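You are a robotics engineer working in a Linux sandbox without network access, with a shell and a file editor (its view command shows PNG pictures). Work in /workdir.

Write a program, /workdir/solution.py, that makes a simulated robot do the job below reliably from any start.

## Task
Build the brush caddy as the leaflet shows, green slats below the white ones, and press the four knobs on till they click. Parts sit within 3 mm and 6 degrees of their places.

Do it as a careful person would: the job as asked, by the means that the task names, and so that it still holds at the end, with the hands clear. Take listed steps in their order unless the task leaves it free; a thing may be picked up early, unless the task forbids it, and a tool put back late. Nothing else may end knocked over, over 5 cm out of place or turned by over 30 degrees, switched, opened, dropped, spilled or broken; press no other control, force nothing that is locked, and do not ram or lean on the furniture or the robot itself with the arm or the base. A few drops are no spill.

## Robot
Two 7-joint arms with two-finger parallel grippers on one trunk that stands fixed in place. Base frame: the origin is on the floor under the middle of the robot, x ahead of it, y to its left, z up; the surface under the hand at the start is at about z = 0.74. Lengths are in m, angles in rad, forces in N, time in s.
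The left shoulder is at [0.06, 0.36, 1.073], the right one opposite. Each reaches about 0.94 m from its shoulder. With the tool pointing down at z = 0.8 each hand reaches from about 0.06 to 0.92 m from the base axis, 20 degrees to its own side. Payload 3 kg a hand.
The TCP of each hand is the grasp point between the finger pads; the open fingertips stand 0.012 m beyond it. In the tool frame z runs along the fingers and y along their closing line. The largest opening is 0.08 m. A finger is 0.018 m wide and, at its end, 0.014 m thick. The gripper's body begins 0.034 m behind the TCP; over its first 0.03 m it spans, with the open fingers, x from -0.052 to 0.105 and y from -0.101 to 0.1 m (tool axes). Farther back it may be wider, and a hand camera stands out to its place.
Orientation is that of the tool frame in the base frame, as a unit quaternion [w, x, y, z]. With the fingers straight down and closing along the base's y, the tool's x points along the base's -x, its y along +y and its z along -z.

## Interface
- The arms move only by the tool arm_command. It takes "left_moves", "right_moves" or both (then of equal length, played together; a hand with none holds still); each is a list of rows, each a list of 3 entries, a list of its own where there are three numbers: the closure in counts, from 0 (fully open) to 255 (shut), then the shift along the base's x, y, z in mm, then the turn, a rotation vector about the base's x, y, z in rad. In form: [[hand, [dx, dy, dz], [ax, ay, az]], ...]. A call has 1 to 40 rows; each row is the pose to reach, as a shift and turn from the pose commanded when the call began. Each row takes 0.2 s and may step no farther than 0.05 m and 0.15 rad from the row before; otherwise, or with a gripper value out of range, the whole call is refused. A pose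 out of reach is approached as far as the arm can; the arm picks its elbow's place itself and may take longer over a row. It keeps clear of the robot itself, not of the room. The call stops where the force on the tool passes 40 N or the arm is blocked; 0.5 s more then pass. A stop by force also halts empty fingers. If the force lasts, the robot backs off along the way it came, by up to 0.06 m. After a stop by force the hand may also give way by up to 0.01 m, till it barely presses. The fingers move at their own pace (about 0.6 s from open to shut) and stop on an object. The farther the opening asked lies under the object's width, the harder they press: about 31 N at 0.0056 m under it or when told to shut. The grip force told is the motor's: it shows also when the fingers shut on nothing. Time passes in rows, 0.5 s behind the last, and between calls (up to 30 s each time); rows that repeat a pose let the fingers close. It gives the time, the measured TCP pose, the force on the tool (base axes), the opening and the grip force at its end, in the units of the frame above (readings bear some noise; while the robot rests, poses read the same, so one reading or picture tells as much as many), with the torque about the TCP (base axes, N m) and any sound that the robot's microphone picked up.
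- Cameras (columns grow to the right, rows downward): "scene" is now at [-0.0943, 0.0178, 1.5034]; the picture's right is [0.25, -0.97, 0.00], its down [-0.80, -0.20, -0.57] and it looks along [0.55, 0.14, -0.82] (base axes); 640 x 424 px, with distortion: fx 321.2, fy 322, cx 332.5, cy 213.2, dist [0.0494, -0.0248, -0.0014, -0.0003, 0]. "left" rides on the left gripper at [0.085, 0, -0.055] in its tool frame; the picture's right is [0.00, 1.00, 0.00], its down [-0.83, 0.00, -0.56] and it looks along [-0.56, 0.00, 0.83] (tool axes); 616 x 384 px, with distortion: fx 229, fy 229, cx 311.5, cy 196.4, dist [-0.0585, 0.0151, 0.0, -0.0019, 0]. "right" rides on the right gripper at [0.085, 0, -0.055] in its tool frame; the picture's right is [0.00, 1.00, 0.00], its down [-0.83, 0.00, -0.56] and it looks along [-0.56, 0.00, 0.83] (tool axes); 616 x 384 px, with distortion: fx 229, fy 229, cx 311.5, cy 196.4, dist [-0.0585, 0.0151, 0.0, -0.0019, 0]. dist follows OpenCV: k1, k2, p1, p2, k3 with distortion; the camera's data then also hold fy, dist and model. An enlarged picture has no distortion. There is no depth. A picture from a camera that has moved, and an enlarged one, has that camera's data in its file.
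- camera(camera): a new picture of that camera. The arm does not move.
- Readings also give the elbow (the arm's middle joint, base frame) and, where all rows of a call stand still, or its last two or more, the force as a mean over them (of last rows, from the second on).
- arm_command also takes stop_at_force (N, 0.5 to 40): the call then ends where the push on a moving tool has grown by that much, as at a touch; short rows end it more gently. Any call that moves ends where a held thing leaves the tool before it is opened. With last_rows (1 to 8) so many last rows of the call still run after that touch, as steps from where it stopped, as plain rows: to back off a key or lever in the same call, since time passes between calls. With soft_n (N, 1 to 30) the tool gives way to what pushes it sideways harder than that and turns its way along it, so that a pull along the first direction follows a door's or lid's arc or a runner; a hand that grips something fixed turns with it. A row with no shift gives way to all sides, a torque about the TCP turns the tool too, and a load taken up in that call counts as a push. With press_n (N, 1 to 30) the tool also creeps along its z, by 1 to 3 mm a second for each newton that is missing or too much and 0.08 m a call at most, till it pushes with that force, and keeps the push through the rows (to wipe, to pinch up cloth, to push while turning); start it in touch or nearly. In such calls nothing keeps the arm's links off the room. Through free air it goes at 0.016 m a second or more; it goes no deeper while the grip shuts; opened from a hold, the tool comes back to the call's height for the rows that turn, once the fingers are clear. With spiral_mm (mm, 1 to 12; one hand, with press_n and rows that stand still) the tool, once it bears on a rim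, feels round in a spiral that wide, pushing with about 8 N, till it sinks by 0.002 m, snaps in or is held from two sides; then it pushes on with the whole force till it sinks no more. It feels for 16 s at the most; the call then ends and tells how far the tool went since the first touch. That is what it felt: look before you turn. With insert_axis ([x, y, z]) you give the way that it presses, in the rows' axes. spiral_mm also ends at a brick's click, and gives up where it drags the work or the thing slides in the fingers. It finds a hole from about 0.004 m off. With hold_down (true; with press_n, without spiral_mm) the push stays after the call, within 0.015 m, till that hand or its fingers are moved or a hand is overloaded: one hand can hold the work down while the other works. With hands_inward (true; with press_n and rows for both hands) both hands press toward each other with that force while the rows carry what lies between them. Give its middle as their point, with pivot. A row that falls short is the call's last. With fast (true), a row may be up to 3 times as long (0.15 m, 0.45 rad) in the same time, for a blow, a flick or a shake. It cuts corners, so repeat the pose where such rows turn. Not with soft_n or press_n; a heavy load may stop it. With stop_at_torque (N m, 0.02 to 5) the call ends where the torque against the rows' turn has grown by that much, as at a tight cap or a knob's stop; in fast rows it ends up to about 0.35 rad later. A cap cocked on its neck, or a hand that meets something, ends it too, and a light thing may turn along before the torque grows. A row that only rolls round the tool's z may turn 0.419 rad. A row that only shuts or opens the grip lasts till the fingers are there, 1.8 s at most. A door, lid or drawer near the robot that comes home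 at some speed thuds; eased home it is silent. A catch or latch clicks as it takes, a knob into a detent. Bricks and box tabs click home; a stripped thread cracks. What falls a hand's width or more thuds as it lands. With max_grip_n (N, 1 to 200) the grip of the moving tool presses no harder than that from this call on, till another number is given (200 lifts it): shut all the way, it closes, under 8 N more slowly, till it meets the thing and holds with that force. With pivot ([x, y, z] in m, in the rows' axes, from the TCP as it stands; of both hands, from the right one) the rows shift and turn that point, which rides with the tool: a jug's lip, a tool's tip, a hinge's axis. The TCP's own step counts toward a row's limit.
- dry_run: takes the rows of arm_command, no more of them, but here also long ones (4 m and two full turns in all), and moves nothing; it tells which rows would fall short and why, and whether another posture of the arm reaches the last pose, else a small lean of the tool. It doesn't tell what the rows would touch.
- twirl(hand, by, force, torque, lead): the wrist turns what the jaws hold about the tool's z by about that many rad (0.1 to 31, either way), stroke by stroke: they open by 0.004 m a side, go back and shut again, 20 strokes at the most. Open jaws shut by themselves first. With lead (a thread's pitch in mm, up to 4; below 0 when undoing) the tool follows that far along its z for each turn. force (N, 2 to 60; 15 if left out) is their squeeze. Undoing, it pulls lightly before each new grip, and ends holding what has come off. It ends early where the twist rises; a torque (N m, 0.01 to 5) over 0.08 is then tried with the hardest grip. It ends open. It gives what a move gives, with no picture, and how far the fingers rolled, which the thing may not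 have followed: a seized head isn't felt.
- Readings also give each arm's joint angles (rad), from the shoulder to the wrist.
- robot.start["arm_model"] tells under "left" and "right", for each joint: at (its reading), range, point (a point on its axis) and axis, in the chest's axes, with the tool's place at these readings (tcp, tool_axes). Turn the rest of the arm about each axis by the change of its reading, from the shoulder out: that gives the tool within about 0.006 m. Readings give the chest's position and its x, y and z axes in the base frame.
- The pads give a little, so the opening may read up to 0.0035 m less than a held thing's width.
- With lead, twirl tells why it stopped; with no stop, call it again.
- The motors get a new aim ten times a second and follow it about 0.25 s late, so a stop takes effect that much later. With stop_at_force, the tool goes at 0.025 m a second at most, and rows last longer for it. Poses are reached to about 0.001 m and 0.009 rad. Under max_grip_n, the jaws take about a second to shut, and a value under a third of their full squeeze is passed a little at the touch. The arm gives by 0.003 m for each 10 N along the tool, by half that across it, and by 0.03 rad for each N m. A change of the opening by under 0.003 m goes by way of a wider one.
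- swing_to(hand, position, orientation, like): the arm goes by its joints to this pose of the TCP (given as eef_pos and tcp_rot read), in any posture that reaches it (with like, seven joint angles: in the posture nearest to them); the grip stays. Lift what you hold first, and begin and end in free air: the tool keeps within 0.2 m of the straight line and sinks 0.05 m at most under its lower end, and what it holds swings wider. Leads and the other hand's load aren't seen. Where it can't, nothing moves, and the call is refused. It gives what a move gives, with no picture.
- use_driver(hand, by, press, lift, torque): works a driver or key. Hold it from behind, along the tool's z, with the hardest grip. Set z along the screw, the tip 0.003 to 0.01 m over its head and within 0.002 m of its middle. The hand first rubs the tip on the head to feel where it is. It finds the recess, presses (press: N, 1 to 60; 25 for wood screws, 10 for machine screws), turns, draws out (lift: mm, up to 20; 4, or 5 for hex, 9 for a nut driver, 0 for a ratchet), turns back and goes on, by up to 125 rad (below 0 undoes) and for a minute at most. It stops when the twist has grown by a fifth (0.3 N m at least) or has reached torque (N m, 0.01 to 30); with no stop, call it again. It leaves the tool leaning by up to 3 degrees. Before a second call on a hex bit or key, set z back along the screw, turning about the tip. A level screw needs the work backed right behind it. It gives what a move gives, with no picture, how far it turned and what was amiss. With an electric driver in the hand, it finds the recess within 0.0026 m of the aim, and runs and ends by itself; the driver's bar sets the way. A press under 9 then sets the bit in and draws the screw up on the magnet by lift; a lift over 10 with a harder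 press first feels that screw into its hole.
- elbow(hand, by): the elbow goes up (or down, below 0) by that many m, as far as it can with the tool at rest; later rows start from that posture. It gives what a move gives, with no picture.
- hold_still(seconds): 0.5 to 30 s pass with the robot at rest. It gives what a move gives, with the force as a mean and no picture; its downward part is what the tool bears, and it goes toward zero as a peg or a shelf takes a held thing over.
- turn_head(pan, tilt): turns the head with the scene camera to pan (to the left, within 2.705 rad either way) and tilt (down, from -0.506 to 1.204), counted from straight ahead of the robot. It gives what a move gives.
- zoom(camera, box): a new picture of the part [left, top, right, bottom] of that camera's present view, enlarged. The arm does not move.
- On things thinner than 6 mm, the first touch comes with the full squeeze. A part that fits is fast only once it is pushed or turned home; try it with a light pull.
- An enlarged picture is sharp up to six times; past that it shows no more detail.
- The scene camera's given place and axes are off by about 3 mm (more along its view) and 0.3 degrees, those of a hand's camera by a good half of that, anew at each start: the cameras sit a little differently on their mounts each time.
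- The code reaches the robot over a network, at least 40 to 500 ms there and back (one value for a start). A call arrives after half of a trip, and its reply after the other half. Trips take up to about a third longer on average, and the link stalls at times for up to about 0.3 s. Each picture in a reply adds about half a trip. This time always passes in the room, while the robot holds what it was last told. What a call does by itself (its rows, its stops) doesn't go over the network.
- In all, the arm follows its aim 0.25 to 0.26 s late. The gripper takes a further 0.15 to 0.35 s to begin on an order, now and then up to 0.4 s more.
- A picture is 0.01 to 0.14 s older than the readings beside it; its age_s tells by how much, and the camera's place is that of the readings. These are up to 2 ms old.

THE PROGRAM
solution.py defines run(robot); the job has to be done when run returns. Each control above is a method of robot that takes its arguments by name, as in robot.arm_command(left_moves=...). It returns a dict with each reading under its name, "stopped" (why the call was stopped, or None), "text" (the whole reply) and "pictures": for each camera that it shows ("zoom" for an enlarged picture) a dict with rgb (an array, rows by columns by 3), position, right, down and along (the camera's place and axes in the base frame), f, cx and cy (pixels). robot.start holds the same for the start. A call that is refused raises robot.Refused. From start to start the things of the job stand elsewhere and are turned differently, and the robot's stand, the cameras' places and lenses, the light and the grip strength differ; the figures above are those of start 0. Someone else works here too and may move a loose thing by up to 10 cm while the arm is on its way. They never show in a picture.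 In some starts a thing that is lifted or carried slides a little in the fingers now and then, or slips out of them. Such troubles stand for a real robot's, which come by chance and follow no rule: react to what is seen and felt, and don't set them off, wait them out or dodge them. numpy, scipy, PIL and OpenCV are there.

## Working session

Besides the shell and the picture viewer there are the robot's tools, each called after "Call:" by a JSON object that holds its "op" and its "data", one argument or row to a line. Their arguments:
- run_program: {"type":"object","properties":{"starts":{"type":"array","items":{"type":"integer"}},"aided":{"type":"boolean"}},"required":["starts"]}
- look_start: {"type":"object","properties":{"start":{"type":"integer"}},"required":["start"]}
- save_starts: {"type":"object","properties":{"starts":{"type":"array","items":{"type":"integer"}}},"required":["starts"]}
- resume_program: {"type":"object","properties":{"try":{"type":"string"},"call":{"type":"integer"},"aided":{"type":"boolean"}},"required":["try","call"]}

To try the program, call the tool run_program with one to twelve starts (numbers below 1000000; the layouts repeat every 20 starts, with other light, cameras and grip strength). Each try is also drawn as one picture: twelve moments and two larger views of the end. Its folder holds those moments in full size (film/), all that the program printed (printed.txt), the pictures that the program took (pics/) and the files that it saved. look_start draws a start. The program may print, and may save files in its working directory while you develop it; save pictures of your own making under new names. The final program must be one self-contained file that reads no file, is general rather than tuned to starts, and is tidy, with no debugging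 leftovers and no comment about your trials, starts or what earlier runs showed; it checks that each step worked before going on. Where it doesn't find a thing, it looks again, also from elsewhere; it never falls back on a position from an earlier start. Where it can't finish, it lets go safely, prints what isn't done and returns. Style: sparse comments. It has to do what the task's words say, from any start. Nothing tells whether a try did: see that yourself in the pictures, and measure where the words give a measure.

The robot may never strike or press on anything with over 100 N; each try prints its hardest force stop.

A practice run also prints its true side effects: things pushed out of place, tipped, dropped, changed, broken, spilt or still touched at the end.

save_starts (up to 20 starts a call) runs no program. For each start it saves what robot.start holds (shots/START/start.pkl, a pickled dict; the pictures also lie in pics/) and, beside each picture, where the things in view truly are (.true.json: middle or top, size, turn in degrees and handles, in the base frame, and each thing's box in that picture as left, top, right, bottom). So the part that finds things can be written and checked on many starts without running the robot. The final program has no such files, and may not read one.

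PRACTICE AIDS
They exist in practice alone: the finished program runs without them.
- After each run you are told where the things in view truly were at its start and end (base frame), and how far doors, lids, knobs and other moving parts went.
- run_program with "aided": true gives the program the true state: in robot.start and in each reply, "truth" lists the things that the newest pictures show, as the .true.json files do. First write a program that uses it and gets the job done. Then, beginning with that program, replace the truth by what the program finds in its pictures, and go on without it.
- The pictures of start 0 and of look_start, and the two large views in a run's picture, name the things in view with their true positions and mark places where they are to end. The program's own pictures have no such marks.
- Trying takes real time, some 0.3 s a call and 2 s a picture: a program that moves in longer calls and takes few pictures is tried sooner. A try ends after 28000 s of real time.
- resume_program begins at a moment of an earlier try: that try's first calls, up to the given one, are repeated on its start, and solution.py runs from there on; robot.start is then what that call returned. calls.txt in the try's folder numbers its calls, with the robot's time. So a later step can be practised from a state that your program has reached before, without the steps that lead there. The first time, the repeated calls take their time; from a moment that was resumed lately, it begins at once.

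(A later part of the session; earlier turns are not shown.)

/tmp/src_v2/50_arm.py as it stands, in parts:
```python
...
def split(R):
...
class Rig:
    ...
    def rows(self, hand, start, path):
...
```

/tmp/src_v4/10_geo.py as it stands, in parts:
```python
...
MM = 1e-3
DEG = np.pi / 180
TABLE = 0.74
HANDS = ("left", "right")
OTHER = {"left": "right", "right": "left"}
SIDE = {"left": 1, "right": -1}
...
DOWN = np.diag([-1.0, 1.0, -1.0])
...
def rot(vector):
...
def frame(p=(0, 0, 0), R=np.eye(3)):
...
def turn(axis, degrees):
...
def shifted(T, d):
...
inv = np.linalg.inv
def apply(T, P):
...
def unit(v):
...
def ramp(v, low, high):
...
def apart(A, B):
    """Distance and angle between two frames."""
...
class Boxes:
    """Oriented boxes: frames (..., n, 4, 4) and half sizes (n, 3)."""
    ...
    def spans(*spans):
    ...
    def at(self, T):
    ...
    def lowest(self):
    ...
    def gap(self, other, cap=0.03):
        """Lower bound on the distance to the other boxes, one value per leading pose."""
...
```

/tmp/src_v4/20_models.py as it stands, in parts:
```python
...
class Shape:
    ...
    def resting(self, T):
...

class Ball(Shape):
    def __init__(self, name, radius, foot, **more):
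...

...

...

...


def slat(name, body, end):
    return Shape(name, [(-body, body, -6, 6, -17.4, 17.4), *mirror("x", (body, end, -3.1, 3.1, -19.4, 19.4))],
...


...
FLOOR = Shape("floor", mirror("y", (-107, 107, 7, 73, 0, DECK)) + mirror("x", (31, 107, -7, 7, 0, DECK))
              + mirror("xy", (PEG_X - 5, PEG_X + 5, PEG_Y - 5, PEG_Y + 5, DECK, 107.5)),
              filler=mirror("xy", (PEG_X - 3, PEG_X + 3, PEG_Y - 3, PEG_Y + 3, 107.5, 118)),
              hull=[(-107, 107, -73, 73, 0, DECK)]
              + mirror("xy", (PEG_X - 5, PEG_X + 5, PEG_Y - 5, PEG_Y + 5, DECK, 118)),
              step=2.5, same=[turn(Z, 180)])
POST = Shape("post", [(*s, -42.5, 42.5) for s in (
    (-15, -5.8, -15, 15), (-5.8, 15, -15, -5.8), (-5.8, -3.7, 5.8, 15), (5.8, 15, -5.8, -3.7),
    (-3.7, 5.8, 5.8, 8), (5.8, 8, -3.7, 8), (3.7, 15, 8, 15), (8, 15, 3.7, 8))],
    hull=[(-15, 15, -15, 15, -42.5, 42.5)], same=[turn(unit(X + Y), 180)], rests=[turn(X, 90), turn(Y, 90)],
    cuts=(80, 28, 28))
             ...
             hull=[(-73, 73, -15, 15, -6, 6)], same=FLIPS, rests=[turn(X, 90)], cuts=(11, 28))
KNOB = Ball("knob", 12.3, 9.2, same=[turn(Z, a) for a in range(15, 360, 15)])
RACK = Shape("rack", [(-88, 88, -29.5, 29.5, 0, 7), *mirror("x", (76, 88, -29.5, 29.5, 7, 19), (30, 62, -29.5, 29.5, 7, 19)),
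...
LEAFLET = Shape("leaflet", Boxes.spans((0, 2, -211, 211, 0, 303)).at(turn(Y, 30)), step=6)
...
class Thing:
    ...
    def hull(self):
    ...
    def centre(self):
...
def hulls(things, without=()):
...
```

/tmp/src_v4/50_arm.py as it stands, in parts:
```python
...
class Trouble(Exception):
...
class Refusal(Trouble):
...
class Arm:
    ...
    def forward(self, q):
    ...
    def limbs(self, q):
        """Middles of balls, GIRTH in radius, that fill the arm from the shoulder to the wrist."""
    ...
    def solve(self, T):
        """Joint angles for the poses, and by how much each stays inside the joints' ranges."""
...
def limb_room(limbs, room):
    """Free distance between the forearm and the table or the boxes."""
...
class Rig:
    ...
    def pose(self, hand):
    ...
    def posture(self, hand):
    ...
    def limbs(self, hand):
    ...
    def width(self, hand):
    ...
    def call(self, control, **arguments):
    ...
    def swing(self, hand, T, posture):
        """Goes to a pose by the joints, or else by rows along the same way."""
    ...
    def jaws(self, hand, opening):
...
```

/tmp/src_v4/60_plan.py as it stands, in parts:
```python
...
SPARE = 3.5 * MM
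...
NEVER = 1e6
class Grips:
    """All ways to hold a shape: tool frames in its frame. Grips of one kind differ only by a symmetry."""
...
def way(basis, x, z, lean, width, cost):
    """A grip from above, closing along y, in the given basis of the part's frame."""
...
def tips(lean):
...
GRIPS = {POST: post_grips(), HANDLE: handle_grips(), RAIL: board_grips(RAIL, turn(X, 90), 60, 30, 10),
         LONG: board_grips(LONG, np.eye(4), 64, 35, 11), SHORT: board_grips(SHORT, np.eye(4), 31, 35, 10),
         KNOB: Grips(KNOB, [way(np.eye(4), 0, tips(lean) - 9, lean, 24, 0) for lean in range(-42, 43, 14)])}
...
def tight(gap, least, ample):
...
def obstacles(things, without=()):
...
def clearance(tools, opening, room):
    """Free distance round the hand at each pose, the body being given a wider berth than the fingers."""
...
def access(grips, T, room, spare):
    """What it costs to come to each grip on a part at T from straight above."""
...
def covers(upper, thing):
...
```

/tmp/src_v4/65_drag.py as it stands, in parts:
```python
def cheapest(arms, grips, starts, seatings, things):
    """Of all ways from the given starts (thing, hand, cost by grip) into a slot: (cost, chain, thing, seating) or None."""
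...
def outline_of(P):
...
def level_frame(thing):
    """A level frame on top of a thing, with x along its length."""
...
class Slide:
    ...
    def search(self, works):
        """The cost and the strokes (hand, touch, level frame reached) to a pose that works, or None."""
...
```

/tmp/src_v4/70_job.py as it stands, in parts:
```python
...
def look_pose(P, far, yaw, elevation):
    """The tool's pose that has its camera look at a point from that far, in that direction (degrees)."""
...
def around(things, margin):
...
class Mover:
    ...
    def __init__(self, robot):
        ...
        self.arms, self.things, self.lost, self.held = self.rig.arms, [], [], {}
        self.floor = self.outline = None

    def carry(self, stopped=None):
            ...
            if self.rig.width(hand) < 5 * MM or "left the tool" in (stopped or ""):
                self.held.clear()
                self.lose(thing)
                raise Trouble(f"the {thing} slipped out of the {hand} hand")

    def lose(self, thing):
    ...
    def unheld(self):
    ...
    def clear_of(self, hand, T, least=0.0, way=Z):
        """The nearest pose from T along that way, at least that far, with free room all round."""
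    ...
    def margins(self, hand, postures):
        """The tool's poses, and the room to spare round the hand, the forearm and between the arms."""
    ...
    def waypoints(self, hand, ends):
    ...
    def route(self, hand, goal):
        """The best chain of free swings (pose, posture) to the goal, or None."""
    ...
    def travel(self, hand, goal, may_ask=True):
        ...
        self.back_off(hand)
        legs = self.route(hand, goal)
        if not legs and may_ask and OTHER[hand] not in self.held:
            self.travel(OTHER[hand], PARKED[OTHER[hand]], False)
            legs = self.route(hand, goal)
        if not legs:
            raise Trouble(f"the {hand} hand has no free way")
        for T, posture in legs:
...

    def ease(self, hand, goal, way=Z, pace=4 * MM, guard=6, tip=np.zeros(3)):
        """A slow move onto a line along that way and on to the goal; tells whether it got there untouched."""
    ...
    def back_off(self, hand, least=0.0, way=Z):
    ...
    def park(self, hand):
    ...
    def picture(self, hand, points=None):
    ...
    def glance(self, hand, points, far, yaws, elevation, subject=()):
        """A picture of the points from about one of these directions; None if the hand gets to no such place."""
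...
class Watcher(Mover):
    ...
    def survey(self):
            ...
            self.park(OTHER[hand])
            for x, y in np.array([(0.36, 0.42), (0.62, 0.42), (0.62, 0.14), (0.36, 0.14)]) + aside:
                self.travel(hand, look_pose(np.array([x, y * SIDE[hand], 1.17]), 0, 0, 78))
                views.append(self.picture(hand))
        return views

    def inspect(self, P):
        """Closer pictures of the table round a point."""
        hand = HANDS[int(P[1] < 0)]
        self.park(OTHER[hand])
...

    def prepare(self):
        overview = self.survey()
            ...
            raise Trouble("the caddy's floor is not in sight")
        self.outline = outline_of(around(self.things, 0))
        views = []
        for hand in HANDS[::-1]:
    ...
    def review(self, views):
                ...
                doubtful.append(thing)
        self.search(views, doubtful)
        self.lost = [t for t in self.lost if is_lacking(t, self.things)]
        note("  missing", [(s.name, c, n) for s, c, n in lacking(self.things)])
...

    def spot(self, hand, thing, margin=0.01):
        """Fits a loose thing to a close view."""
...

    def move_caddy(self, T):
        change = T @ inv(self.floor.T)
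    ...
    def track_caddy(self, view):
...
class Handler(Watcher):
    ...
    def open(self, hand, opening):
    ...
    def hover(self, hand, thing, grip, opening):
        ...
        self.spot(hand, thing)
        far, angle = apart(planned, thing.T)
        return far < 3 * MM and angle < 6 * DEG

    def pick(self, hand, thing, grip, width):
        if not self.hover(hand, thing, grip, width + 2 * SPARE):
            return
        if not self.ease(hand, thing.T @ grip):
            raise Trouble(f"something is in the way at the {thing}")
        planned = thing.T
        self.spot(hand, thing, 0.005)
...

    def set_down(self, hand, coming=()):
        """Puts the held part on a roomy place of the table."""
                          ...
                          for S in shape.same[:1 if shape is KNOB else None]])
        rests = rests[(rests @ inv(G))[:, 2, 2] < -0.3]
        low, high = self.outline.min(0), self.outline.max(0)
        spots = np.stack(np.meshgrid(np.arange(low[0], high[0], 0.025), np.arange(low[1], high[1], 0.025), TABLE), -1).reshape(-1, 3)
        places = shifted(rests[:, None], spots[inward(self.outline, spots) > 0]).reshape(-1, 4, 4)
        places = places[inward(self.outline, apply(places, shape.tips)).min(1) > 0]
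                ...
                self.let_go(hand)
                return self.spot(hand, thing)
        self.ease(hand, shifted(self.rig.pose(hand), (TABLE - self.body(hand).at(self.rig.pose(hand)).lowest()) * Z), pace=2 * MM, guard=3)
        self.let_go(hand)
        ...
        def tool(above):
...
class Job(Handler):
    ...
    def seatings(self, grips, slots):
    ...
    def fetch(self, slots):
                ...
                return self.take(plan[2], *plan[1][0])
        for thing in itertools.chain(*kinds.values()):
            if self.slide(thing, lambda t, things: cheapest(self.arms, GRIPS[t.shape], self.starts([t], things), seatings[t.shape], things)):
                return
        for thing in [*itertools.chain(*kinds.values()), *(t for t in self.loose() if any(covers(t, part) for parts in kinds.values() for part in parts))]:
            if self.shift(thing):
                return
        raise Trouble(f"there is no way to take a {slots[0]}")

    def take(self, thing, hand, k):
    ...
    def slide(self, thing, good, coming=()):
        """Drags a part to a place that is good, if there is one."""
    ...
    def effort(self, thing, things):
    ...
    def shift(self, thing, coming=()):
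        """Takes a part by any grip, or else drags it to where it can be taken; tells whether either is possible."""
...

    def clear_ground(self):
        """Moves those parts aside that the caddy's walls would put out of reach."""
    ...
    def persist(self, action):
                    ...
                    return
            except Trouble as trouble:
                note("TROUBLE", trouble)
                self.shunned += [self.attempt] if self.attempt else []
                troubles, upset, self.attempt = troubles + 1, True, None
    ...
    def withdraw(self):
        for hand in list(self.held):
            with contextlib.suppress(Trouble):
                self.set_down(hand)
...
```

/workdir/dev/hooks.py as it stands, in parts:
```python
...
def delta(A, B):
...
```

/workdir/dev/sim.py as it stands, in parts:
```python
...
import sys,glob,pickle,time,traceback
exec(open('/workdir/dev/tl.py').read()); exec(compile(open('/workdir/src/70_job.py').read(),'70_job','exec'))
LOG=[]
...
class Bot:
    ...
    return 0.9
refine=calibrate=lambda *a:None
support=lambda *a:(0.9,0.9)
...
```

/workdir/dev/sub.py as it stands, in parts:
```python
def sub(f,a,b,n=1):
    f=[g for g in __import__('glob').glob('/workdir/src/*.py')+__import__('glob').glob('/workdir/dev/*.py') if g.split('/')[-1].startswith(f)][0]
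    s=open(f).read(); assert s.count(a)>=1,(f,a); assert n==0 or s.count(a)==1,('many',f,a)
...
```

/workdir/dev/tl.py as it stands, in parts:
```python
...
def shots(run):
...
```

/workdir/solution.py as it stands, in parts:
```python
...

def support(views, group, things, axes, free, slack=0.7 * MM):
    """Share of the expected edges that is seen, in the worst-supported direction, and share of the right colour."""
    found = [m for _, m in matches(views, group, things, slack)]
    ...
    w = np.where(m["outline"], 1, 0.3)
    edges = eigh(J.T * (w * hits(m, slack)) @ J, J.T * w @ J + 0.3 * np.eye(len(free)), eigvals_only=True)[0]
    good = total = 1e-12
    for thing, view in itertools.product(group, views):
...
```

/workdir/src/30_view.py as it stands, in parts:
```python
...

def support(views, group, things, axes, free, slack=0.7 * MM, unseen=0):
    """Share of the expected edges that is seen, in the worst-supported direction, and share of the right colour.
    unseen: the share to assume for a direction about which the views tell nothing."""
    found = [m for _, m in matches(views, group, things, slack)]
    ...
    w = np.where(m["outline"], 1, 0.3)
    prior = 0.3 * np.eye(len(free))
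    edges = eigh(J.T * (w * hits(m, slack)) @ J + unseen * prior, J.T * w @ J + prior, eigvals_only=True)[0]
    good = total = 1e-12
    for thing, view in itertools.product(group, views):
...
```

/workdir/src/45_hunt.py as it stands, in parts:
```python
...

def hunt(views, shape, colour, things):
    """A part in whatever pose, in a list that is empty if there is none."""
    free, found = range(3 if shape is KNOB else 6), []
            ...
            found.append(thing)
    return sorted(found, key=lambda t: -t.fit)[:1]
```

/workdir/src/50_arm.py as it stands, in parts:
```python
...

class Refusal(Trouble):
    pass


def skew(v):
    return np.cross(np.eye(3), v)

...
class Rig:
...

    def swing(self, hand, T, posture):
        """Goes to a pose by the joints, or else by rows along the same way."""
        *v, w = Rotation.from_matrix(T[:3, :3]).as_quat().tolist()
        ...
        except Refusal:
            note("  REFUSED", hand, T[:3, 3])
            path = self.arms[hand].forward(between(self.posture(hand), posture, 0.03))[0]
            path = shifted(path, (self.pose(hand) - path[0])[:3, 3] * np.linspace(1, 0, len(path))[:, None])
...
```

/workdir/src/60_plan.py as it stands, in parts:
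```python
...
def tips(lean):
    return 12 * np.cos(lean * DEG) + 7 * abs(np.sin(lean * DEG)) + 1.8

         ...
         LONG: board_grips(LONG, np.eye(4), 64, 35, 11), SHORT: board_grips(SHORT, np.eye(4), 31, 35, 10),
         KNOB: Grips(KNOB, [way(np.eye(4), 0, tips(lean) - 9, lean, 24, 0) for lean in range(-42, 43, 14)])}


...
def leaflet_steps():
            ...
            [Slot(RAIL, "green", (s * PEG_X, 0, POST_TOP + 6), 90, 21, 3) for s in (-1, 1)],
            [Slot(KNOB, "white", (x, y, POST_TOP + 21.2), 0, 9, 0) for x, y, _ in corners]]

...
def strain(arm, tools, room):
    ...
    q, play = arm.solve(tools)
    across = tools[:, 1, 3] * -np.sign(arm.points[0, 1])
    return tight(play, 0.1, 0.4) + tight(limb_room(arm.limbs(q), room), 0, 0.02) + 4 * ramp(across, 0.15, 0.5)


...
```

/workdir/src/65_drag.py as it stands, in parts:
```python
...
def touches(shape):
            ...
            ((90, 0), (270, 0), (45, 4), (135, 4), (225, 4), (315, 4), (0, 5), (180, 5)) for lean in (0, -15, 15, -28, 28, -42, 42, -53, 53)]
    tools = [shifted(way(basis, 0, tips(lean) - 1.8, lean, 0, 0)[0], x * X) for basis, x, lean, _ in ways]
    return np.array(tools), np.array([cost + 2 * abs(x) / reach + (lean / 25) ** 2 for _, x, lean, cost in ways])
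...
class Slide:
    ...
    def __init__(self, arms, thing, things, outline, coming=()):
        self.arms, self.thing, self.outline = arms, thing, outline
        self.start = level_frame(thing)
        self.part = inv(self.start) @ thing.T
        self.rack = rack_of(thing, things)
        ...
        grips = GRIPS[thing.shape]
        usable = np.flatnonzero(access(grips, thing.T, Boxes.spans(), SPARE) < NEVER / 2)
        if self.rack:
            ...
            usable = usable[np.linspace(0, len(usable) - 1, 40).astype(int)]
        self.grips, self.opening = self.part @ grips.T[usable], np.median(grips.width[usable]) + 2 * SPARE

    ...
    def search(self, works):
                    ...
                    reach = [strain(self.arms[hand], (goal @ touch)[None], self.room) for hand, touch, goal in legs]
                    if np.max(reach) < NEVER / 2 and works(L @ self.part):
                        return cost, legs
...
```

View /workdir/pics/show.png

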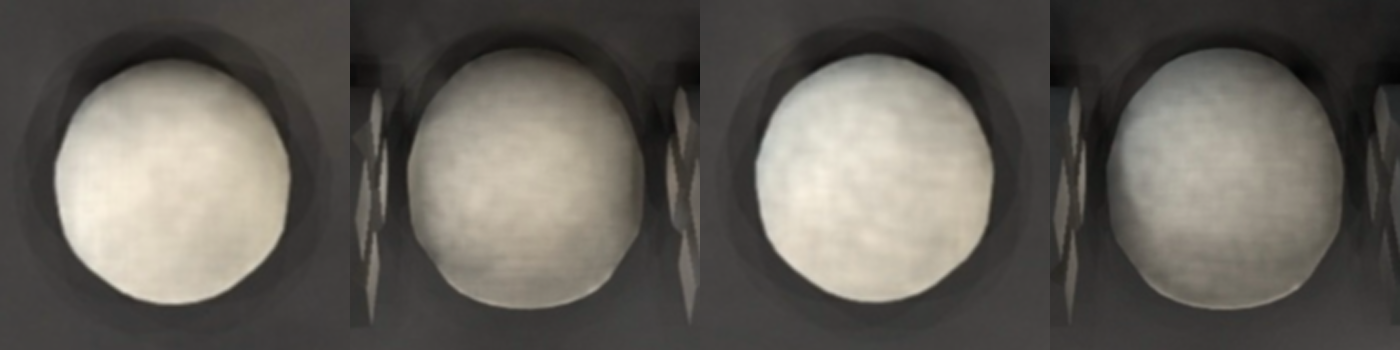

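```bash
cd /workdir && cat > /tmp/e.py <<'E'
exec(open('/workdir/dev/sub.py').read())
s=open('/workdir/src/20_models.py').read()
a=s.index('class Ball(Shape):'); b=s.index('def slat(name')
s=s[:a]+'''def circle(radius, height, n=48):
    a = np.arange(n) * 2 * np.pi / n
    return np.column_stack([radius * np.cos(a), radius * np.sin(a), np.full(n, height)]) * MM


class Lathe(Shape):
    """A round, bulging part of rings (radius, height), with a bore in its underside."""

    def __init__(self, name, rings, bore):
        r, z = np.transpose(rings)
        core, full = ([(-w, w, -w, w, z[0], z[-1])] for w in (0.7 * r.max(), r.max()))
        super().__init__(name, core, hull=full, step=1.5, same=[turn(Z, a) for a in range(15, 360, 15)])
        self.rings, self.bore = np.concatenate([circle(*ring) for ring in rings]), circle(bore, z[0], 24)

    def edges_from(self, eye):
        look = unit(eye)
        u = unit(np.cross(look, [0.6, 0.5, 0.1]))
        flat = (self.rings - eye) @ np.column_stack([u, np.cross(look, u)]) / ((eye - self.rings) @ look)[:, None]
        loops = [self.rings[cv2.convexHull((flat / MM).astype(np.float32), returnPoints=False)[:, 0]]]
        loops += [self.bore] * int(unit(eye - self.foot)[2] < -0.3)
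        parts = []
        for loop in loops:
            P, D = (loop + np.roll(loop, 1, 0)) / 2, unit(loop - np.roll(loop, 1, 0))
            out = unit(np.cross(D, eye - P))
            side = np.sign((out * (P - loop.mean(0))).sum(1, keepdims=True)) * (-1 if loop is self.bore else 1)
            parts.append((P, D, out * side, np.ones(len(P), bool)))
        return tuple(map(np.concatenate, zip(*parts)))


'''+s[b:]
open('/workdir/src/20_models.py','w').write(s)
sub('20','''KNOB = Ball("knob", 12.3, 9.2, same=[turn(Z, a) for a in range(15, 360, 15)])''','''KNOB = Lathe("knob", [(9, -9), (12, -3), (12, 3), (9.7, 8), (6, 11)], 3.3)''')
sub('60','''         KNOB: Grips(KNOB, [way(np.eye(4), 0, tips(lean) - 9, lean, 24, 0) for lean in range(-42, 43, 14)])}''',
'''         KNOB: Grips(KNOB, [way(np.eye(4), 0, tips(lean) - 9, lean, 24, 0) for lean in range(-42, 43, 14)]
                     + [way(turn(Y, lean), 0, 4.5, 0, 24, 3) for lean in range(54, 307, 14)])}''')
sub('60','POST_TOP + 21.2','POST_TOP + 21')
sub('60','''    return 12 * np.cos(lean * DEG) + 7 * abs(np.sin(lean * DEG)) + 1.8''','''    return 12 * np.cos(lean * DEG) + 8 * abs(np.sin(lean * DEG)) + 2''')
sub('65','tips(lean) - 1.8','tips(lean) - 2')
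sub('60','''    across = tools[:, 1, 3] * -np.sign(arm.points[0, 1])
    return tight(play, 0.1, 0.4) + tight(limb_room(arm.limbs(q), room), 0, 0.02) + 4 * ramp(across, 0.15, 0.5)
''','''    across = ramp(tools[:, 1, 3] * -np.sign(arm.points[0, 1]), 0.15, 0.5) + 2 * ramp(q[:, 0], 1.05, 1.18) * ramp(q[:, 1], 0.3, 0.5)
    return tight(play, 0.1, 0.4) + tight(limb_room(arm.limbs(q), room), 0, 0.02) + 4 * across
''')
sub('50','''    def swing(self, hand, T, posture):
        """Goes to a pose by the joints, or else by rows along the same way."""''','''    def swing(self, hand, T, posture, splits=3):
        """Goes to a pose by the joints; of a swing that is refused, as little as may be is played as rows."""''')
sub('50','''            note("  REFUSED", hand, T[:3, 3])
''','''            note("  REFUSED", hand, T[:3, 3], splits)
            if splits and np.abs(posture - self.posture(hand)).max() > 0.2:
                middle = (posture + self.posture(hand)) / 2
                return (self.swing(hand, self.arms[hand].forward(middle[None])[0][0], middle, splits - 1)
                        or self.swing(hand, T, posture, splits - 1))
''')
sub('45','''def hunt(views, shape, colour, things):
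    """A part in whatever pose, in a list that is empty if there is none."""''','''def laid_down(thing):
    """The nearest pose in which a part rests on the table."""
    ups = [(S @ inv(rest))[:3, 2] for rest, _ in thing.shape.rests for S in thing.shape.same]
    up = max((thing.T[:3, :3] @ u for u in ups), key=lambda u: u[2])
    basis = frame(thing.centre())
    T = basis @ frame(R=rot(unit(np.cross(up, Z)) * np.arccos(min(up[2], 1)))) @ inv(basis) @ thing.T
    return shifted(T, Z * (TABLE - apply(T, thing.shape.tips)[:, 2].min()))


def orient(views, knob, things):
    """Turns a knob's model so that its bore lies where the views show a dark spot, or else where none can see it."""
    turns = np.array([turn(Z, yaw) @ turn(Y, tilt) for tilt in range(0, 181, 5) for yaw in range(0, 360, 5)])
    poses, darkness = shifted(turns, knob.T[:3, 3]), 0
    for view in views:
        inner, outer = (lookup(view.image.mean(2), view.project(apply(poses, circle(r, -9, 8)))[0]) for r in (1.5, 5.5))
        facing = turns[:, :3, 2] @ unit(knob.T[:3, 3] - view.T[:3, 3]) > 0.3
        darkness += facing * view.shows(knob.T[None, :3, 3], hulls(things, [knob])) * np.maximum(1 - inner.mean(1) / (outer.min(1) + 1), 0)
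    if darkness.max() > 0.3:
        tries = [(poses[darkness.argmax()], (2, *TIGHT), 0)]
    else:
        tries = [(frame(knob.T[:3, 3]) @ turn(Z, yaw) @ turn(Y, 27), (2, *TIGHT), 0) for yaw in range(0, 360, 45)]
    tumbled = best_fit(views, knob, things, np.eye(3), np.array([0.003, 0.003, 0.003, 0.1, 0.1, 0.1]), tries)
    axis = knob.T[:3, 2]
    note("  orient", darkness.max(), tumbled, axis, knob.T[:3, 3] / MM)
    if darkness.max() < 0.3 and knob.hull().frames[0, 2, 3] < TABLE + 11.5 * MM:
        knob.T = frame([*knob.T[:2, 3], TABLE] - KNOB.foot)
    else:
        level = unit(np.cross(Z, axis + 1e-6 * X))
        knob.T = frame(knob.T[:3, 3], np.column_stack([np.cross(level, axis), level, axis]))


def hunt(views, shape, colour, things):
    """A part in whatever pose, in a list that is empty if there is none."""''')
sub('45','''    return sorted(found, key=lambda t: -t.fit)[:1]
''','''    found = sorted(found, key=lambda t: -t.fit)[:1]
    for thing in found if shape is not KNOB else ():
        flat = Thing(shape, colour, laid_down(thing))
        far, angle = apart(flat.T, thing.T)
        if far < 4 * MM and angle < 10 * DEG and settle_on(views, flat, things, (2, *TIGHT)) > thing.fit - 0.12:
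            thing.T = flat.T
        thing.T = shifted(thing.T, Z * max(TABLE - thing.hull().lowest(), 0))
    return found
''')
sub('65','''        self.start = level_frame(thing)
''','''        self.start, flat = level_frame(thing), laid_down(thing)
''')
sub('65','''access(grips, thing.T, Boxes.spans(), SPARE)''','''access(grips, flat, Boxes.spans(), SPARE)''')
sub('65','''        self.grips, self.opening = self.part @ grips.T[usable],''','''        self.final = inv(self.start) @ (thing.T if self.rack or self.outline is deck else flat)
        self.grips, self.opening = self.final @ grips.T[usable],''')
sub('65','works(L @ self.part)','works(L @ self.final)')
E
python3 /tmp/e.py; cat > dev/t24.py <<'E'
exec(open('/workdir/dev/tl.py').read())
import re
def note(*a): print(*a)
R={}
for d in sorted(glob.glob('/workdir/runs/019*')+glob.glob('/workdir/runs/020*')):
    run=d.split('/')[-1]; S=shots(run)
    for l in open(d+'/log.txt'):
        m=re.search(r' p(\d+) +spot knob ([\d.]+) ([\d.]+)',l)
        if m:
            n=int(m[1]); v,things=restore(S[n])
            t=min((t for t in things if t.shape is KNOB),key=lambda t:np.linalg.norm((t.T-v.tool)[:2,3])); t.T=frame([*t.T[:2,3],0.749])
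            sh=best_fit([v],t,things,np.eye(3),np.array([.005,.005,0,0,0,0]),[(t.T,TIGHT,0),(t.T,WIDE,.02)])
            R.setdefault('spot',[]).append((float(m[2]),sh,*support([v],[t],things,np.eye(3),(0,1))))
        m=re.search(r' p(\d+) +held 1 .* ([\d.]+) ([\d.]+) ',l)
        if m:
            d_=S[int(m[1])]; v,things=restore(d_); t=things[list(d_['held'].values())[0][0]]
            if t.shape is KNOB:
                t.colour='shade'; T=t.T
                sh=best_fit([v],t,things,v.tool[:3,:3],np.array([.4,.4,.4,3,3,3])*MM,[(t.T,TIGHT[1:],0)])
                R.setdefault('held',[]).append((float(m[2]),sh))
for k,r in R.items(): print(k,len(r),'\n',np.percentile(r,[0,10,50],axis=0))
S=shots('020_start113')
for ns in ((301,302,303,304,305),(301,302,303),(304,305),(250,251),(237,238)):
    V=[restore(S[n]) for n in ns]; things=V[-1][1]; v=restore(S[305 if ns[0]>300 else ns[-1]])[0]
    k=min((t for t in things if t.shape is KNOB),key=lambda t:np.linalg.norm((t.T-v.tool)[:2,3]))
    t0=time.time(); orient([x[0] for x in V],k,things); print(ns,k.T[:3,2],k.T[:3,3]/MM,time.time()-t0)
E
python3 dev/t24.py
```

```text
spot 75 
 [[0.57 0.64 0.5  0.46]
 [0.78 0.87 0.81 0.51]
 [0.98 0.98 0.98 0.7 ]]
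held 67 
 [[0.33 0.26]
 [0.58 0.73]
 [0.82 0.95]]
  orient 3.4329515 0.8421568278064575 [-0.01 -0.01 -1.  ] [655.97  48.4  751.5 ]
(301, 302, 303, 304, 305) [-0.01 -0.01 -1.  ] [655.97  48.4  751.5 ] 0.1259145736694336
  orient 0.0 0.7523809523809524 [ 0.42 -0.    0.91] [451.42  25.86 748.69]
(301, 302, 303) [0. 0. 1.] [451.42  25.86 749.  ] 0.16968560218811035
  orient 1.7548065 0.9496810727552898 [-0.   -0.02 -1.  ] [655.84  49.72 752.9 ]
(304, 305) [-0.   -0.02 -1.  ] [655.84  49.72 752.9 ] 0.08733987808227539
  orient 0.0 0.9179273850748054 [ 0.33 -0.32  0.89] [ 525.19 -378.93  749.56]
(250, 251) [0. 0. 1.] [ 525.19 -378.93  749.  ] 0.15785622596740723
  orient 0.0 0.9413876302427943 [-0.22 -0.33  0.92] [ 556.11 -235.38  749.56]
(237, 238) [0. 0. 1.] [ 556.11 -235.38  749.  ] 0.1580655574798584
```

```bash
cd /workdir && cat > /tmp/e.py <<'E'
exec(open('/workdir/dev/sub.py').read())
sub('45','knob.hull().frames[0, 2, 3] < TABLE + 11.5 * MM','knob.T[2, 3] < TABLE + 10.5 * MM')
sub('70','''                self.held.clear()
                self.lose(thing)
''','''                self.held.clear()
                self.lose(thing)
                self.rig.jaws(hand, self.rig.width(hand) + 5 * MM)
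''')
sub('70','''            legs = self.route(hand, goal)
        if not legs:
''','''            legs = self.route(hand, goal)
        if not legs and abs(self.rig.posture(hand)[2]) > 0.3:
            self.carry(self.rig.call("elbow", hand=hand, by=0.2))
            legs = self.route(hand, goal)
        if not legs:
''')
sub('70','''            for x, y in np.array([(0.36, 0.42), (0.62, 0.42), (0.62, 0.14), (0.36, 0.14)]) + aside:
                self.travel(hand, look_pose(np.array([x, y * SIDE[hand], 1.17]), 0, 0, 78))
                views.append(self.picture(hand))
        return views
''','''            for x, y in np.array([(0.36, 0.42), (0.62, 0.42), (0.62, 0.14), (0.36, 0.14)]) + aside:
                self.back_off(hand)
                tools = (look_pose(np.array([x - back, y * SIDE[hand], 1.17]), 0, 0, 78) for back in (0, 0.04, 0.08))
                for tool in itertools.islice((T for T in tools if self.route(hand, T)), 1):
                    self.travel(hand, tool)
                    views.append(self.picture(hand))
        return views
''')
sub('70','''    def prepare(self):''','''    def examine(self, knob):
        """Finds out which way up a knob lies."""
        hand = HANDS[int(knob.T[1, 3] < 0)]
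        self.park(OTHER[hand])
        views = [self.glance(hand, around([knob], 0.01), 0.16, [yaw * SIDE[hand]], 45, [knob]) for yaw in (-150, -50, 60)]
        if any(views):
            orient([view for view in views if view], knob, self.things)

    def prepare(self):''')
sub('70','''        self.search(views, doubtful)
''','''        steady = [t for t in self.things if t not in doubtful]
        self.search(views, doubtful)
        for knob in [t for t in self.things if t.shape is KNOB and t not in steady]:
            self.examine(knob)
''')
s=open('/workdir/src/70_job.py').read()
a=s.index('    def spot(self'); b=s.index('    def move_caddy')
s=s[:a]+'''    def spot(self, hand, thing, margin=0.025):
        """Fits a loose thing and its neighbours to a close view."""
        views, start = [self.picture(hand, around([thing], margin))], thing.T

        def fit(thing, tries):
            loose = np.array([0.005, 0.005, 0, 0, 0, 0.2 * (thing.shape is not KNOB)])
            return best_fit(views, thing, self.things, np.eye(3), loose, [(thing.T, TIGHT, 0), *tries])

        share = fit(thing, [(start @ turn(Z, yaw), WIDE, 0.02) for yaw in range(0, 360, 90 if thing.shape is POST else 360)])
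        if share < 0.8 and margin > 0.01:
            share = fit(thing, [(shifted(start, (x, y, 0)), WIDE, 0.08) for x, y in itertools.product(np.arange(-16, 17, 8) * MM, repeat=2)])
        colour = support(views, [thing], self.things, np.eye(3), FLAT)[1]
        note("  spot", thing, share, colour, delta(start, thing.T))
        if share < 0.5 or colour < 0.35:
            self.lose(thing)
            raise Trouble(f"the {thing} is not where it was")
        for other in self.unheld() if margin > 0.01 else ():
            if other not in (thing, *self.caddy()) and other.shape is not LEAFLET and other.hull().gap(thing.hull()) < 0.025:
                start = other.T
                if fit(other, [(start, WIDE[1:], 0.03)]) < 0.65:
                    other.T = start
                note("    beside", other, delta(start, other.T))

'''+s[b:]
open('/workdir/src/70_job.py','w').write(s)
sub('30','''slack=0.7 * MM, unseen=0):
    """Share of the expected edges that is seen, in the worst-supported direction, and share of the right colour.
    unseen: the share to assume for a direction about which the views tell nothing."""''','''slack=0.7 * MM):
    """Share of the expected edges that is seen, in the worst-supported direction, and share of the right colour."""''')
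sub('30','''    prior = 0.3 * np.eye(len(free))
    edges = eigh(J.T * (w * hits(m, slack)) @ J + unseen * prior, J.T * w @ J + prior, eigvals_only=True)[0]
''','''    edges = eigh(J.T * (w * hits(m, slack)) @ J, J.T * w @ J + 0.3 * np.eye(len(free)), eigvals_only=True)[0]
''')
sub('70','''        far, angle = apart(planned, thing.T)
        return far < 3 * MM and angle < 6 * DEG
''','''        far, angle = apart(planned, thing.T)
        column = shifted(thing.T @ grip, np.outer((0, 0.02), Z))
        return far < 3 * MM and angle < 6 * DEG and clearance(column, opening, obstacles(self.things, [thing])).min() > 0.8 * MM
''')
sub('70','''        if not self.ease(hand, thing.T @ grip):
            raise Trouble(f"something is in the way at the {thing}")
        planned''','''        if not self.ease(hand, thing.T @ grip, pace=2.5 * MM) and apart(self.rig.pose(hand), thing.T @ grip)[0] > 3 * MM:
            raise Trouble(f"something is in the way at the {thing}")
        planned''')
sub('70','''        rests = rests[(rests @ inv(G))[:, 2, 2] < -0.3]
''','''        rests = rests[(rests @ inv(G))[:, 2, 2] < -0.3]
        if not len(rests):
            rests = np.array([shape.resting(turn(Z, yaw) @ frame(R=DOWN) @ G) for yaw in range(0, 360, 30)])
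''')
sub('70','''                return self.spot(hand, thing)
''','''                return self.examine(thing) if shape is KNOB else self.spot(hand, thing)
''')
sub('70','''    def clear_ground(self):''','''    def shove(self, thing):
        """Draws the caddy a little aside, if that brings a part beside it within reach; tells whether it does."""
        caddy, rest = self.caddy(), [t for t in self.things if t not in self.caddy()]
        starts = [start for start in self.starts(caddy[1:], self.things) if start[2].min() < NEVER / 2]
        least = min(hulls(caddy).gap(obstacles(rest)) - 0.5 * MM, 4 * MM)
        for far, way in itertools.product((0.02, 0.03, 0.04), circle(1, 0, 16) / MM) if starts else ():
            path = frame(np.outer(np.linspace(0, far, 9), way))
            moved = [Thing(t.shape, t.colour, path[-1] @ t.T) for t in caddy]
            if (apart(moved[0].T, self.site)[0] < 0.043 and hulls(caddy).at(path).gap(obstacles(rest)).min() > least
                    and self.effort(thing, rest + moved) < 12):
                part, hand, cost = min(starts, key=lambda start: start[2].min())
                note("SHOVE", part, hand, far * way)
                self.tow(hand, part, cost.argmin(), path[-1])
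                return True
        return False

    def clear_ground(self):''')
sub('70','''    def set_down(self, hand, coming=()):''','''    def tow(self, hand, part, k, shift):
        """Moves the caddy over the table by a grip on one of its parts."""
        grip, opening = GRIPS[part.shape].T[k], GRIPS[part.shape].width[k] + 2 * SPARE
        self.park(OTHER[hand])
        self.open(hand, opening)
        self.travel(hand, self.clear_of(hand, part.T @ grip, 0.03))
        self.track_caddy(self.picture(hand))
        if not self.ease(hand, part.T @ grip, pace=2.5 * MM):
            raise Trouble("something is in the way at the caddy")
        self.rig.jaws(hand, 0)
        start = self.rig.pose(hand)
        self.ease(hand, shift @ start, pace=2.5 * MM, guard=12)
        self.move_caddy(shifted(self.floor.T, (self.rig.pose(hand) - start)[:3, 3] * [1, 1, 0]))
        self.rig.jaws(hand, opening)
        self.back_off(hand, 0.03)
        self.track_caddy(self.picture(hand))

    def set_down(self, hand, coming=()):''')
sub('70','''        for thing in itertools.chain(*kinds.values()):
            if self.slide(thing, lambda t, things: cheapest(self.arms, GRIPS[t.shape], self.starts([t], things), seatings[t.shape], things)):
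                return
        for thing in [*itertools.chain(*kinds.values()), *(t for t in self.loose() if any(covers(t, part) for parts in kinds.values() for part in parts))]:
            if self.shift(thing):
                return
        raise Trouble(f"there is no way to take a {slots[0]}")
''','''
        def handy(thing, things):
            return cheapest(self.arms, GRIPS[thing.shape], self.starts([thing], things), seatings[thing.shape], things)

        parts = list(itertools.chain(*kinds.values()))
        above = [t for t in self.loose() if any(covers(t, part) for part in parts)]
        beside = [t for t in self.loose() if t not in parts and any(t.hull().gap(part.hull()) < 0.02 for part in parts)]
        if not (any(self.slide(t, handy) for t in parts) or any(map(self.shift, parts + above))
                or any(map(self.shove, parts)) or any(map(self.shift, beside))):
            raise Trouble(f"there is no way to take a {slots[0]}")
''')
sub('70','self.floor = self.outline = None','self.floor = self.site = self.outline = None')
sub('70','''        self.outline = outline_of(around(self.things, 0))
''','''        self.site, self.outline = self.floor.T, outline_of(around(self.things, 0))
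''')
sub('70','''            except Trouble as trouble:
                note("TROUBLE", trouble)
''','''            except FAULTS as trouble:
                note("TROUBLE", trouble, "" if isinstance(trouble, Trouble) else traceback.format_exc())
''')
sub('70','''    except Trouble as trouble:
        note("GAVE UP", trouble)''','''    except FAULTS as trouble:
        note("GAVE UP", trouble)''')
s=open('/workdir/src/70_job.py').read().replace('contextlib.suppress(Trouble)','contextlib.suppress(*FAULTS)'); open('/workdir/src/70_job.py','w').write(s)
sub('50','''class Refusal(Trouble):
    pass
''','''class Refusal(Trouble):
    pass


FAULTS = Trouble, ValueError, LookupError
''')
E
python3 /tmp/e.py; sed -i 's/^refine=calibrate=lambda \*a:None/refine=calibrate=orient=lambda *a:None/' dev/sim.py; export OMP_NUM_THREADS=1; (python3 dev/sim.py 40 41 42 43 44 45 46 47 48 49 > /tmp/s1.txt & python3 dev/sim.py 50 51 52 53 54 55 56 57 58 59 > /tmp/s2.txt; wait); cat /tmp/s1.txt /tmp/s2.txt
```

```text
40 DONE t=1231 cpu=42 routes 111 max 0.2s legs 1.6 none 0 trouble 0 meet 7 drag 3 down 0 oor 0
41 DONE t=1125 cpu=38 routes 98 max 0.2s legs 1.6 none 0 trouble 0 meet 5 drag 0 down 0 oor 0
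42 DONE t=1111 cpu=34 routes 96 max 0.2s legs 1.6 none 0 trouble 0 meet 5 drag 0 down 0 oor 0
43 DONE t=1148 cpu=48 routes 99 max 0.1s legs 1.6 none 0 trouble 0 meet 5 drag 1 down 0 oor 0
44 DONE t=1188 cpu=41 routes 106 max 0.1s legs 1.6 none 0 trouble 0 meet 7 drag 1 down 0 oor 0
45 GAVE UP the left hand has no free way t=1251 cpu=43 routes 218 max 0.2s legs 1.2 none 16 trouble 7 meet 6 drag 10 down 0 oor 0
46 DONE t=1110 cpu=30 routes 97 max 0.1s legs 1.6 none 0 trouble 0 meet 5 drag 0 down 0 oor 0
47 DONE t=1140 cpu=39 routes 103 max 0.2s legs 1.5 none 0 trouble 0 meet 5 drag 0 down 1 oor 0
48 DONE t=1144 cpu=45 routes 100 max 0.2s legs 1.6 none 0 trouble 0 meet 6 drag 0 down 0 oor 0
49 GAVE UP the left hand has no free way t=996 cpu=36 routes 114 max 0.5s legs 1.4 none 14 trouble 7 meet 6 drag 1 down 1 oor 0
50 DONE t=1113 cpu=34 routes 95 max 0.2s legs 1.6 none 0 trouble 0 meet 5 drag 1 down 0 oor 0
51 DONE t=1159 cpu=33 routes 103 max 0.1s legs 1.6 none 0 trouble 0 meet 5 drag 1 down 0 oor 0
52 DONE t=1217 cpu=44 routes 105 max 0.2s legs 1.7 none 0 trouble 0 meet 6 drag 2 down 0 oor 0
53 DONE t=1080 cpu=34 routes 97 max 0.2s legs 1.6 none 0 trouble 0 meet 4 drag 1 down 0 oor 0
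54 DONE t=1069 cpu=32 routes 95 max 0.2s legs 1.6 none 0 trouble 0 meet 4 drag 0 down 0 oor 0
55 DONE t=1172 cpu=36 routes 102 max 0.1s legs 1.6 none 0 trouble 0 meet 5 drag 1 down 0 oor 0
56 DONE t=1213 cpu=41 routes 102 max 0.1s legs 1.7 none 0 trouble 0 meet 7 drag 1 down 0 oor 0
57 DONE t=1142 cpu=42 routes 101 max 0.2s legs 1.7 none 0 trouble 0 meet 6 drag 1 down 0 oor 0
58 DONE t=1191 cpu=44 routes 106 max 0.1s legs 1.6 none 0 trouble 0 meet 7 drag 0 down 0 oor 0
59 DONE t=1188 cpu=41 routes 104 max 0.3s legs 1.6 none 0 trouble 0 meet 5 drag 3 down 0 oor 0
```

```bash
cd /workdir && grep -B12 -m1 TROUBLE /tmp/sim45.txt | cut -c1-170; grep -E "DRAG|TROUBLE" /tmp/sim45.txt | cut -c1-150 | head -8; echo;  grep -B10 -m1 TROUBLE /tmp/sim49.txt | cut -c1-170
```

```text
 1000.1   swing left [0.41 0.21 0.93] off 0.00 0.00 dq 0.00
 1001.9   caddy d[-0.  0.  0.] r[0. 0. 0.] 0.90 0.90
 1001.9   held 1 d[0. 0. 0.] r[ 0. -0. -0.] 0.90 0.90 
 1008.3   caddy d[0. 0. 0.] r[0. 0. 0.] 0.90 0.90
 1008.3   held 1 d[0. 0. 0.] r[-0. -0. -0.] 0.90 0.90 
 1009.7   aimed 0 d[ 0. -0.  0.] r[-0.  0.  0.]
 1015.5   down -2.00 of 0.00 [-0.3 -0.1  0.7] [-0.02 -0.03  0.03] 
 1020.9   caddy d[0. 0. 0.] r[0. 0. 0.] 0.90 0.90
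 1020.9   seated d[0. 0. 0.] r[-0. -0.  0.] 0.90
 1020.9 DRAG top rail [0.33 0.11 0.75] (np.float64(10.54272543436722), [('left', array([0.25, 0.11]))])
 1021.9   noroute left [0.33 0.07 0.81] ['drag', 'hover', 'travel']
 1021.9   noroute left [0.33 0.07 0.81] ['drag', 'hover', 'travel']
 1021.9 TROUBLE the left hand has no free way 
  444.5 DRAG green short slat [ 0.46 -0.04  0.75] (np.float64(12.383581990470601), [('left', array([ 0.49, -0.03]))])
  702.4 DRAG white long slat [0.22 0.27 0.75] (np.float64(8.426852590256003), [('right', array([0.22, 0.27]))])
  797.4 DRAG white short slat [0.59 0.18 0.75] (np.float64(13.940790241840066), [('left', array([0.59, 0.06]))])
 1020.9 DRAG top rail [0.33 0.11 0.75] (np.float64(10.54272543436722), [('left', array([0.25, 0.11]))])
 1021.9 TROUBLE the left hand has no free way 
 1060.1 DRAG top rail [0.33 0.11 0.75] (np.float64(10.372582743327184), [('left', array([0.28, 0.11]))])
 1062.8 TROUBLE the left hand has no free way 
 1096.5 DRAG top rail [0.33 0.11 0.75] (np.float64(10.375752528135028), [('left', array([0.28, 0.11]))])

  972.2   seated d[-0.  0.  0.] r[ 0.  0. -0.] 0.90
  972.2 DRAG top rail [ 0.32 -0.03  0.75] (np.float64(10.450815400630058), [('left', array([0.31, 0.03]))])
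  978.8   swing left [0.26 0.01 0.86] off 0.00 0.00 dq 0.00
  980.1   swing left [0.31 0.02 0.81] off 0.00 0.00 dq 0.00
  981.9   spot top rail 0.90 0.90 d[0. 0. 0.] r[ 0. -0.  0.]
  990.1   stroke 12 None [0.5 0.1 0.3] d[ 0.  0. -0.] r[ 0.  0. -0.]
  993.5   dragged 0.90 d[ 0.3  0.2 -0. ] r[ 0. -0.  0.]
  995.7 PLAN top rail [0.31 0.03 0.75] 6.31 ['r636']
  995.7   noroute left [0.28 0.56 1.12] ['hover', 'park', 'travel']
  995.7   noroute left [0.28 0.56 1.12] ['hover', 'park', 'travel']
  995.7 TROUBLE the left hand has no free way 
```

```bash
cd /workdir && cat > dev/t25.py <<'E'
# why a route of the dry run failed
import sys; S=int(sys.argv[1]); sys.argv=sys.argv[:1]
exec(open('/workdir/dev/sim.py').read().split("if __name__")[0])
np.set_printoptions(precision=3)
BOT=Bot(rec(S)['start']); job=Job(BOT); BOT.arms=job.arms
rd,th,held,hand,goal=pickle.load(open(f'/tmp/fail{S}.pkl','rb')); job.rig.read=rd; job.things=[Thing(SH[n],c,T) for n,c,T in th]; job.floor=next(t for t in job.things if t.shape is FLOOR)
job.outline=outline_of(around(job.things,0))
ends=np.array([job.rig.pose(hand),goal]); print(hand,ends[:,:3,3],ends[:,:3,2],job.rig.posture(hand))
stops=job.waypoints(hand,ends); q,play=job.arms[hand].solve(stops); sp=job.margins(hand,q)[1]
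for k in [0,1,*range(9,len(stops))]: print(k,stops[k][:3,3],play[k].round(2),sp[k],q[k].round(2))
E
python3 dev/t25.py 45 | head -24; python3 dev/t25.py 49 | head -15
```

```text
left [[0.28  0.56  1.12 ]
 [0.33  0.068 0.811]] [[ 0.     0.    -1.   ]
 [ 0.469  0.02  -0.883]] [-0.738 -0.851 -0.     2.675  0.     1.318 -0.738]
0 [0.28 0.56 1.12] 0.36 [0.015 0.085 0.234] [-0.74 -0.85 -0.    2.67  0.    1.32 -0.74]
1 [0.33  0.068 0.811] 0.21 [0.006 0.012 0.298] [ 0.82  0.18 -0.02  2.66 -1.67  0.36 -0.68]
9 [0.28 0.56 1.16] 0.46 [0.015 0.099 0.234] [-0.74 -0.85 -0.    2.57  0.    1.42 -0.74]
10 [0.28 0.56 1.2 ] 0.58 [0.015 0.111 0.237] [-0.74 -0.83 -0.    2.46  0.    1.51 -0.74]
11 [0.28 0.56 1.25] 0.72 [0.015 0.128 0.243] [-0.74 -0.8  -0.    2.31  0.    1.63 -0.74]
12 [0.28 0.56 1.31] 0.92 [0.015 0.151 0.256] [-0.74 -0.74 -0.    2.12  0.    1.76 -0.74]
13 [0.28 0.56 1.39] 1.11 [0.015 0.183 0.282] [-0.74 -0.62 -0.    1.81  0.    1.95 -0.74]
14 [0.28 0.56 1.19] 0.55 [0.015 0.108 0.236] [-0.74 -0.84 -0.    2.49  0.    1.49 -0.74]
15 [0.28 0.56 1.26] 0.76 [0.015 0.132 0.245] [-0.74 -0.79 -0.    2.28  0.    1.65 -0.74]
16 [0.28 0.68 1.12] 0.57 [0.015 0.107 0.293] [-0.97 -0.53 -0.    2.46  0.    1.2  -0.97]
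17 [0.28 0.68 1.24] 0.88 [0.015 0.152 0.293] [-0.97 -0.53 -0.    2.16  0.    1.51 -0.97]
18 [0.33  0.068 0.851] 0.21 [0.006 0.002 0.287] [ 0.8   0.04 -0.    2.72 -1.46  0.36 -0.91]
19 [0.33  0.068 0.891] 0.23 [ 0.015 -0.021  0.278] [ 0.79 -0.11  0.03  2.78 -1.22  0.38 -1.15]
20 [0.33  0.068 0.941] 0.21 [ 0.015 -0.029  0.272] [ 0.78 -0.29  0.07  2.82 -0.92  0.45 -1.43]
21 [0.33  0.068 1.001] 0.22 [ 0.015 -0.     0.266] [ 0.82 -0.46  0.09  2.81 -0.66  0.59 -1.67]
22 [0.33  0.068 1.081] 0.32 [0.015 0.049 0.247] [ 0.87 -0.61  0.07  2.72 -0.5   0.81 -1.85]
23 [0.298 0.067 0.873] 0.22 [ 0.015 -0.031  0.266] [ 0.87 -0.09  0.02  2.81 -1.29  0.4  -1.  ]
24 [0.298 0.067 0.943] 0.16 [ 0.015 -0.032  0.256] [ 0.86 -0.35  0.09  2.88 -0.87  0.5  -1.4 ]
25 [0.33  0.188 0.811] -0.16 [0.015 0.007 0.354] [ 0.45  0.06  0.06  2.83 -2.16  0.31 -0.46]
26 [0.33  0.188 0.931] -1.0 [ 0.015 -0.047  0.362] [ 0.38 -0.6   0.18  3.04 -0.77  0.24 -1.83]
left [[0.302 0.074 0.808]
 [0.28  0.56  1.12 ]] [[ 0.663  0.091 -0.743]
 [ 0.     0.    -1.   ]] [ 1.042  0.179 -0.016  2.719 -1.697  0.665 -0.367]
0 [0.302 0.074 0.808] 0.3 [ 0.015 -0.007  0.276] [ 1.04  0.18 -0.02  2.72 -1.7   0.66 -0.37]
1 [0.28 0.56 1.12] 0.36 [0.015 0.085 0.233] [-0.74 -0.85 -0.    2.68  0.    1.32 -0.74]
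9 [0.302 0.074 0.848] 0.26 [ 0.015 -0.018  0.261] [ 1.02  0.03 -0.    2.77 -1.58  0.66 -0.53]
10 [0.302 0.074 0.888] 0.22 [ 0.015 -0.036  0.249] [ 1.   -0.13  0.02  2.82 -1.43  0.67 -0.7 ]
11 [0.302 0.074 0.938] 0.18 [ 0.015 -0.043  0.239] [ 0.98 -0.31  0.06  2.86 -1.24  0.69 -0.93]
12 [0.302 0.074 0.998] 0.18 [ 0.015 -0.022  0.227] [ 0.98 -0.5   0.09  2.86 -1.02  0.77 -1.18]
13 [0.302 0.074 1.078] 0.25 [0.015 0.019 0.203] [ 1.01 -0.67  0.1   2.79 -0.82  0.92 -1.43]
14 [0.256 0.068 0.86 ] 0.2 [ 0.015 -0.024  0.238] [ 1.17 -0.06  0.01  2.83 -1.41  0.71 -0.55]
15 [0.256 0.068 0.93 ] 0.15 [ 0.015 -0.042  0.22 ] [ 1.15 -0.33  0.06  2.89 -1.15  0.77 -0.86]
16 [0.302 0.194 0.808] -0.09 [ 0.015 -0.033  0.332] [ 0.75  0.03  0.01  2.96 -2.09  0.65 -0.2 ]
17 [0.302 0.194 0.928] -1.0 [ 0.015 -0.045  0.307] [ 0.58 -0.78  0.15  3.04 -1.23  0.45 -1.21]
18 [0.28 0.56 1.16] 0.46 [0.015 0.1   0.234] [-0.74 -0.85 -0.    2.57  0.    1.42 -0.74]
```

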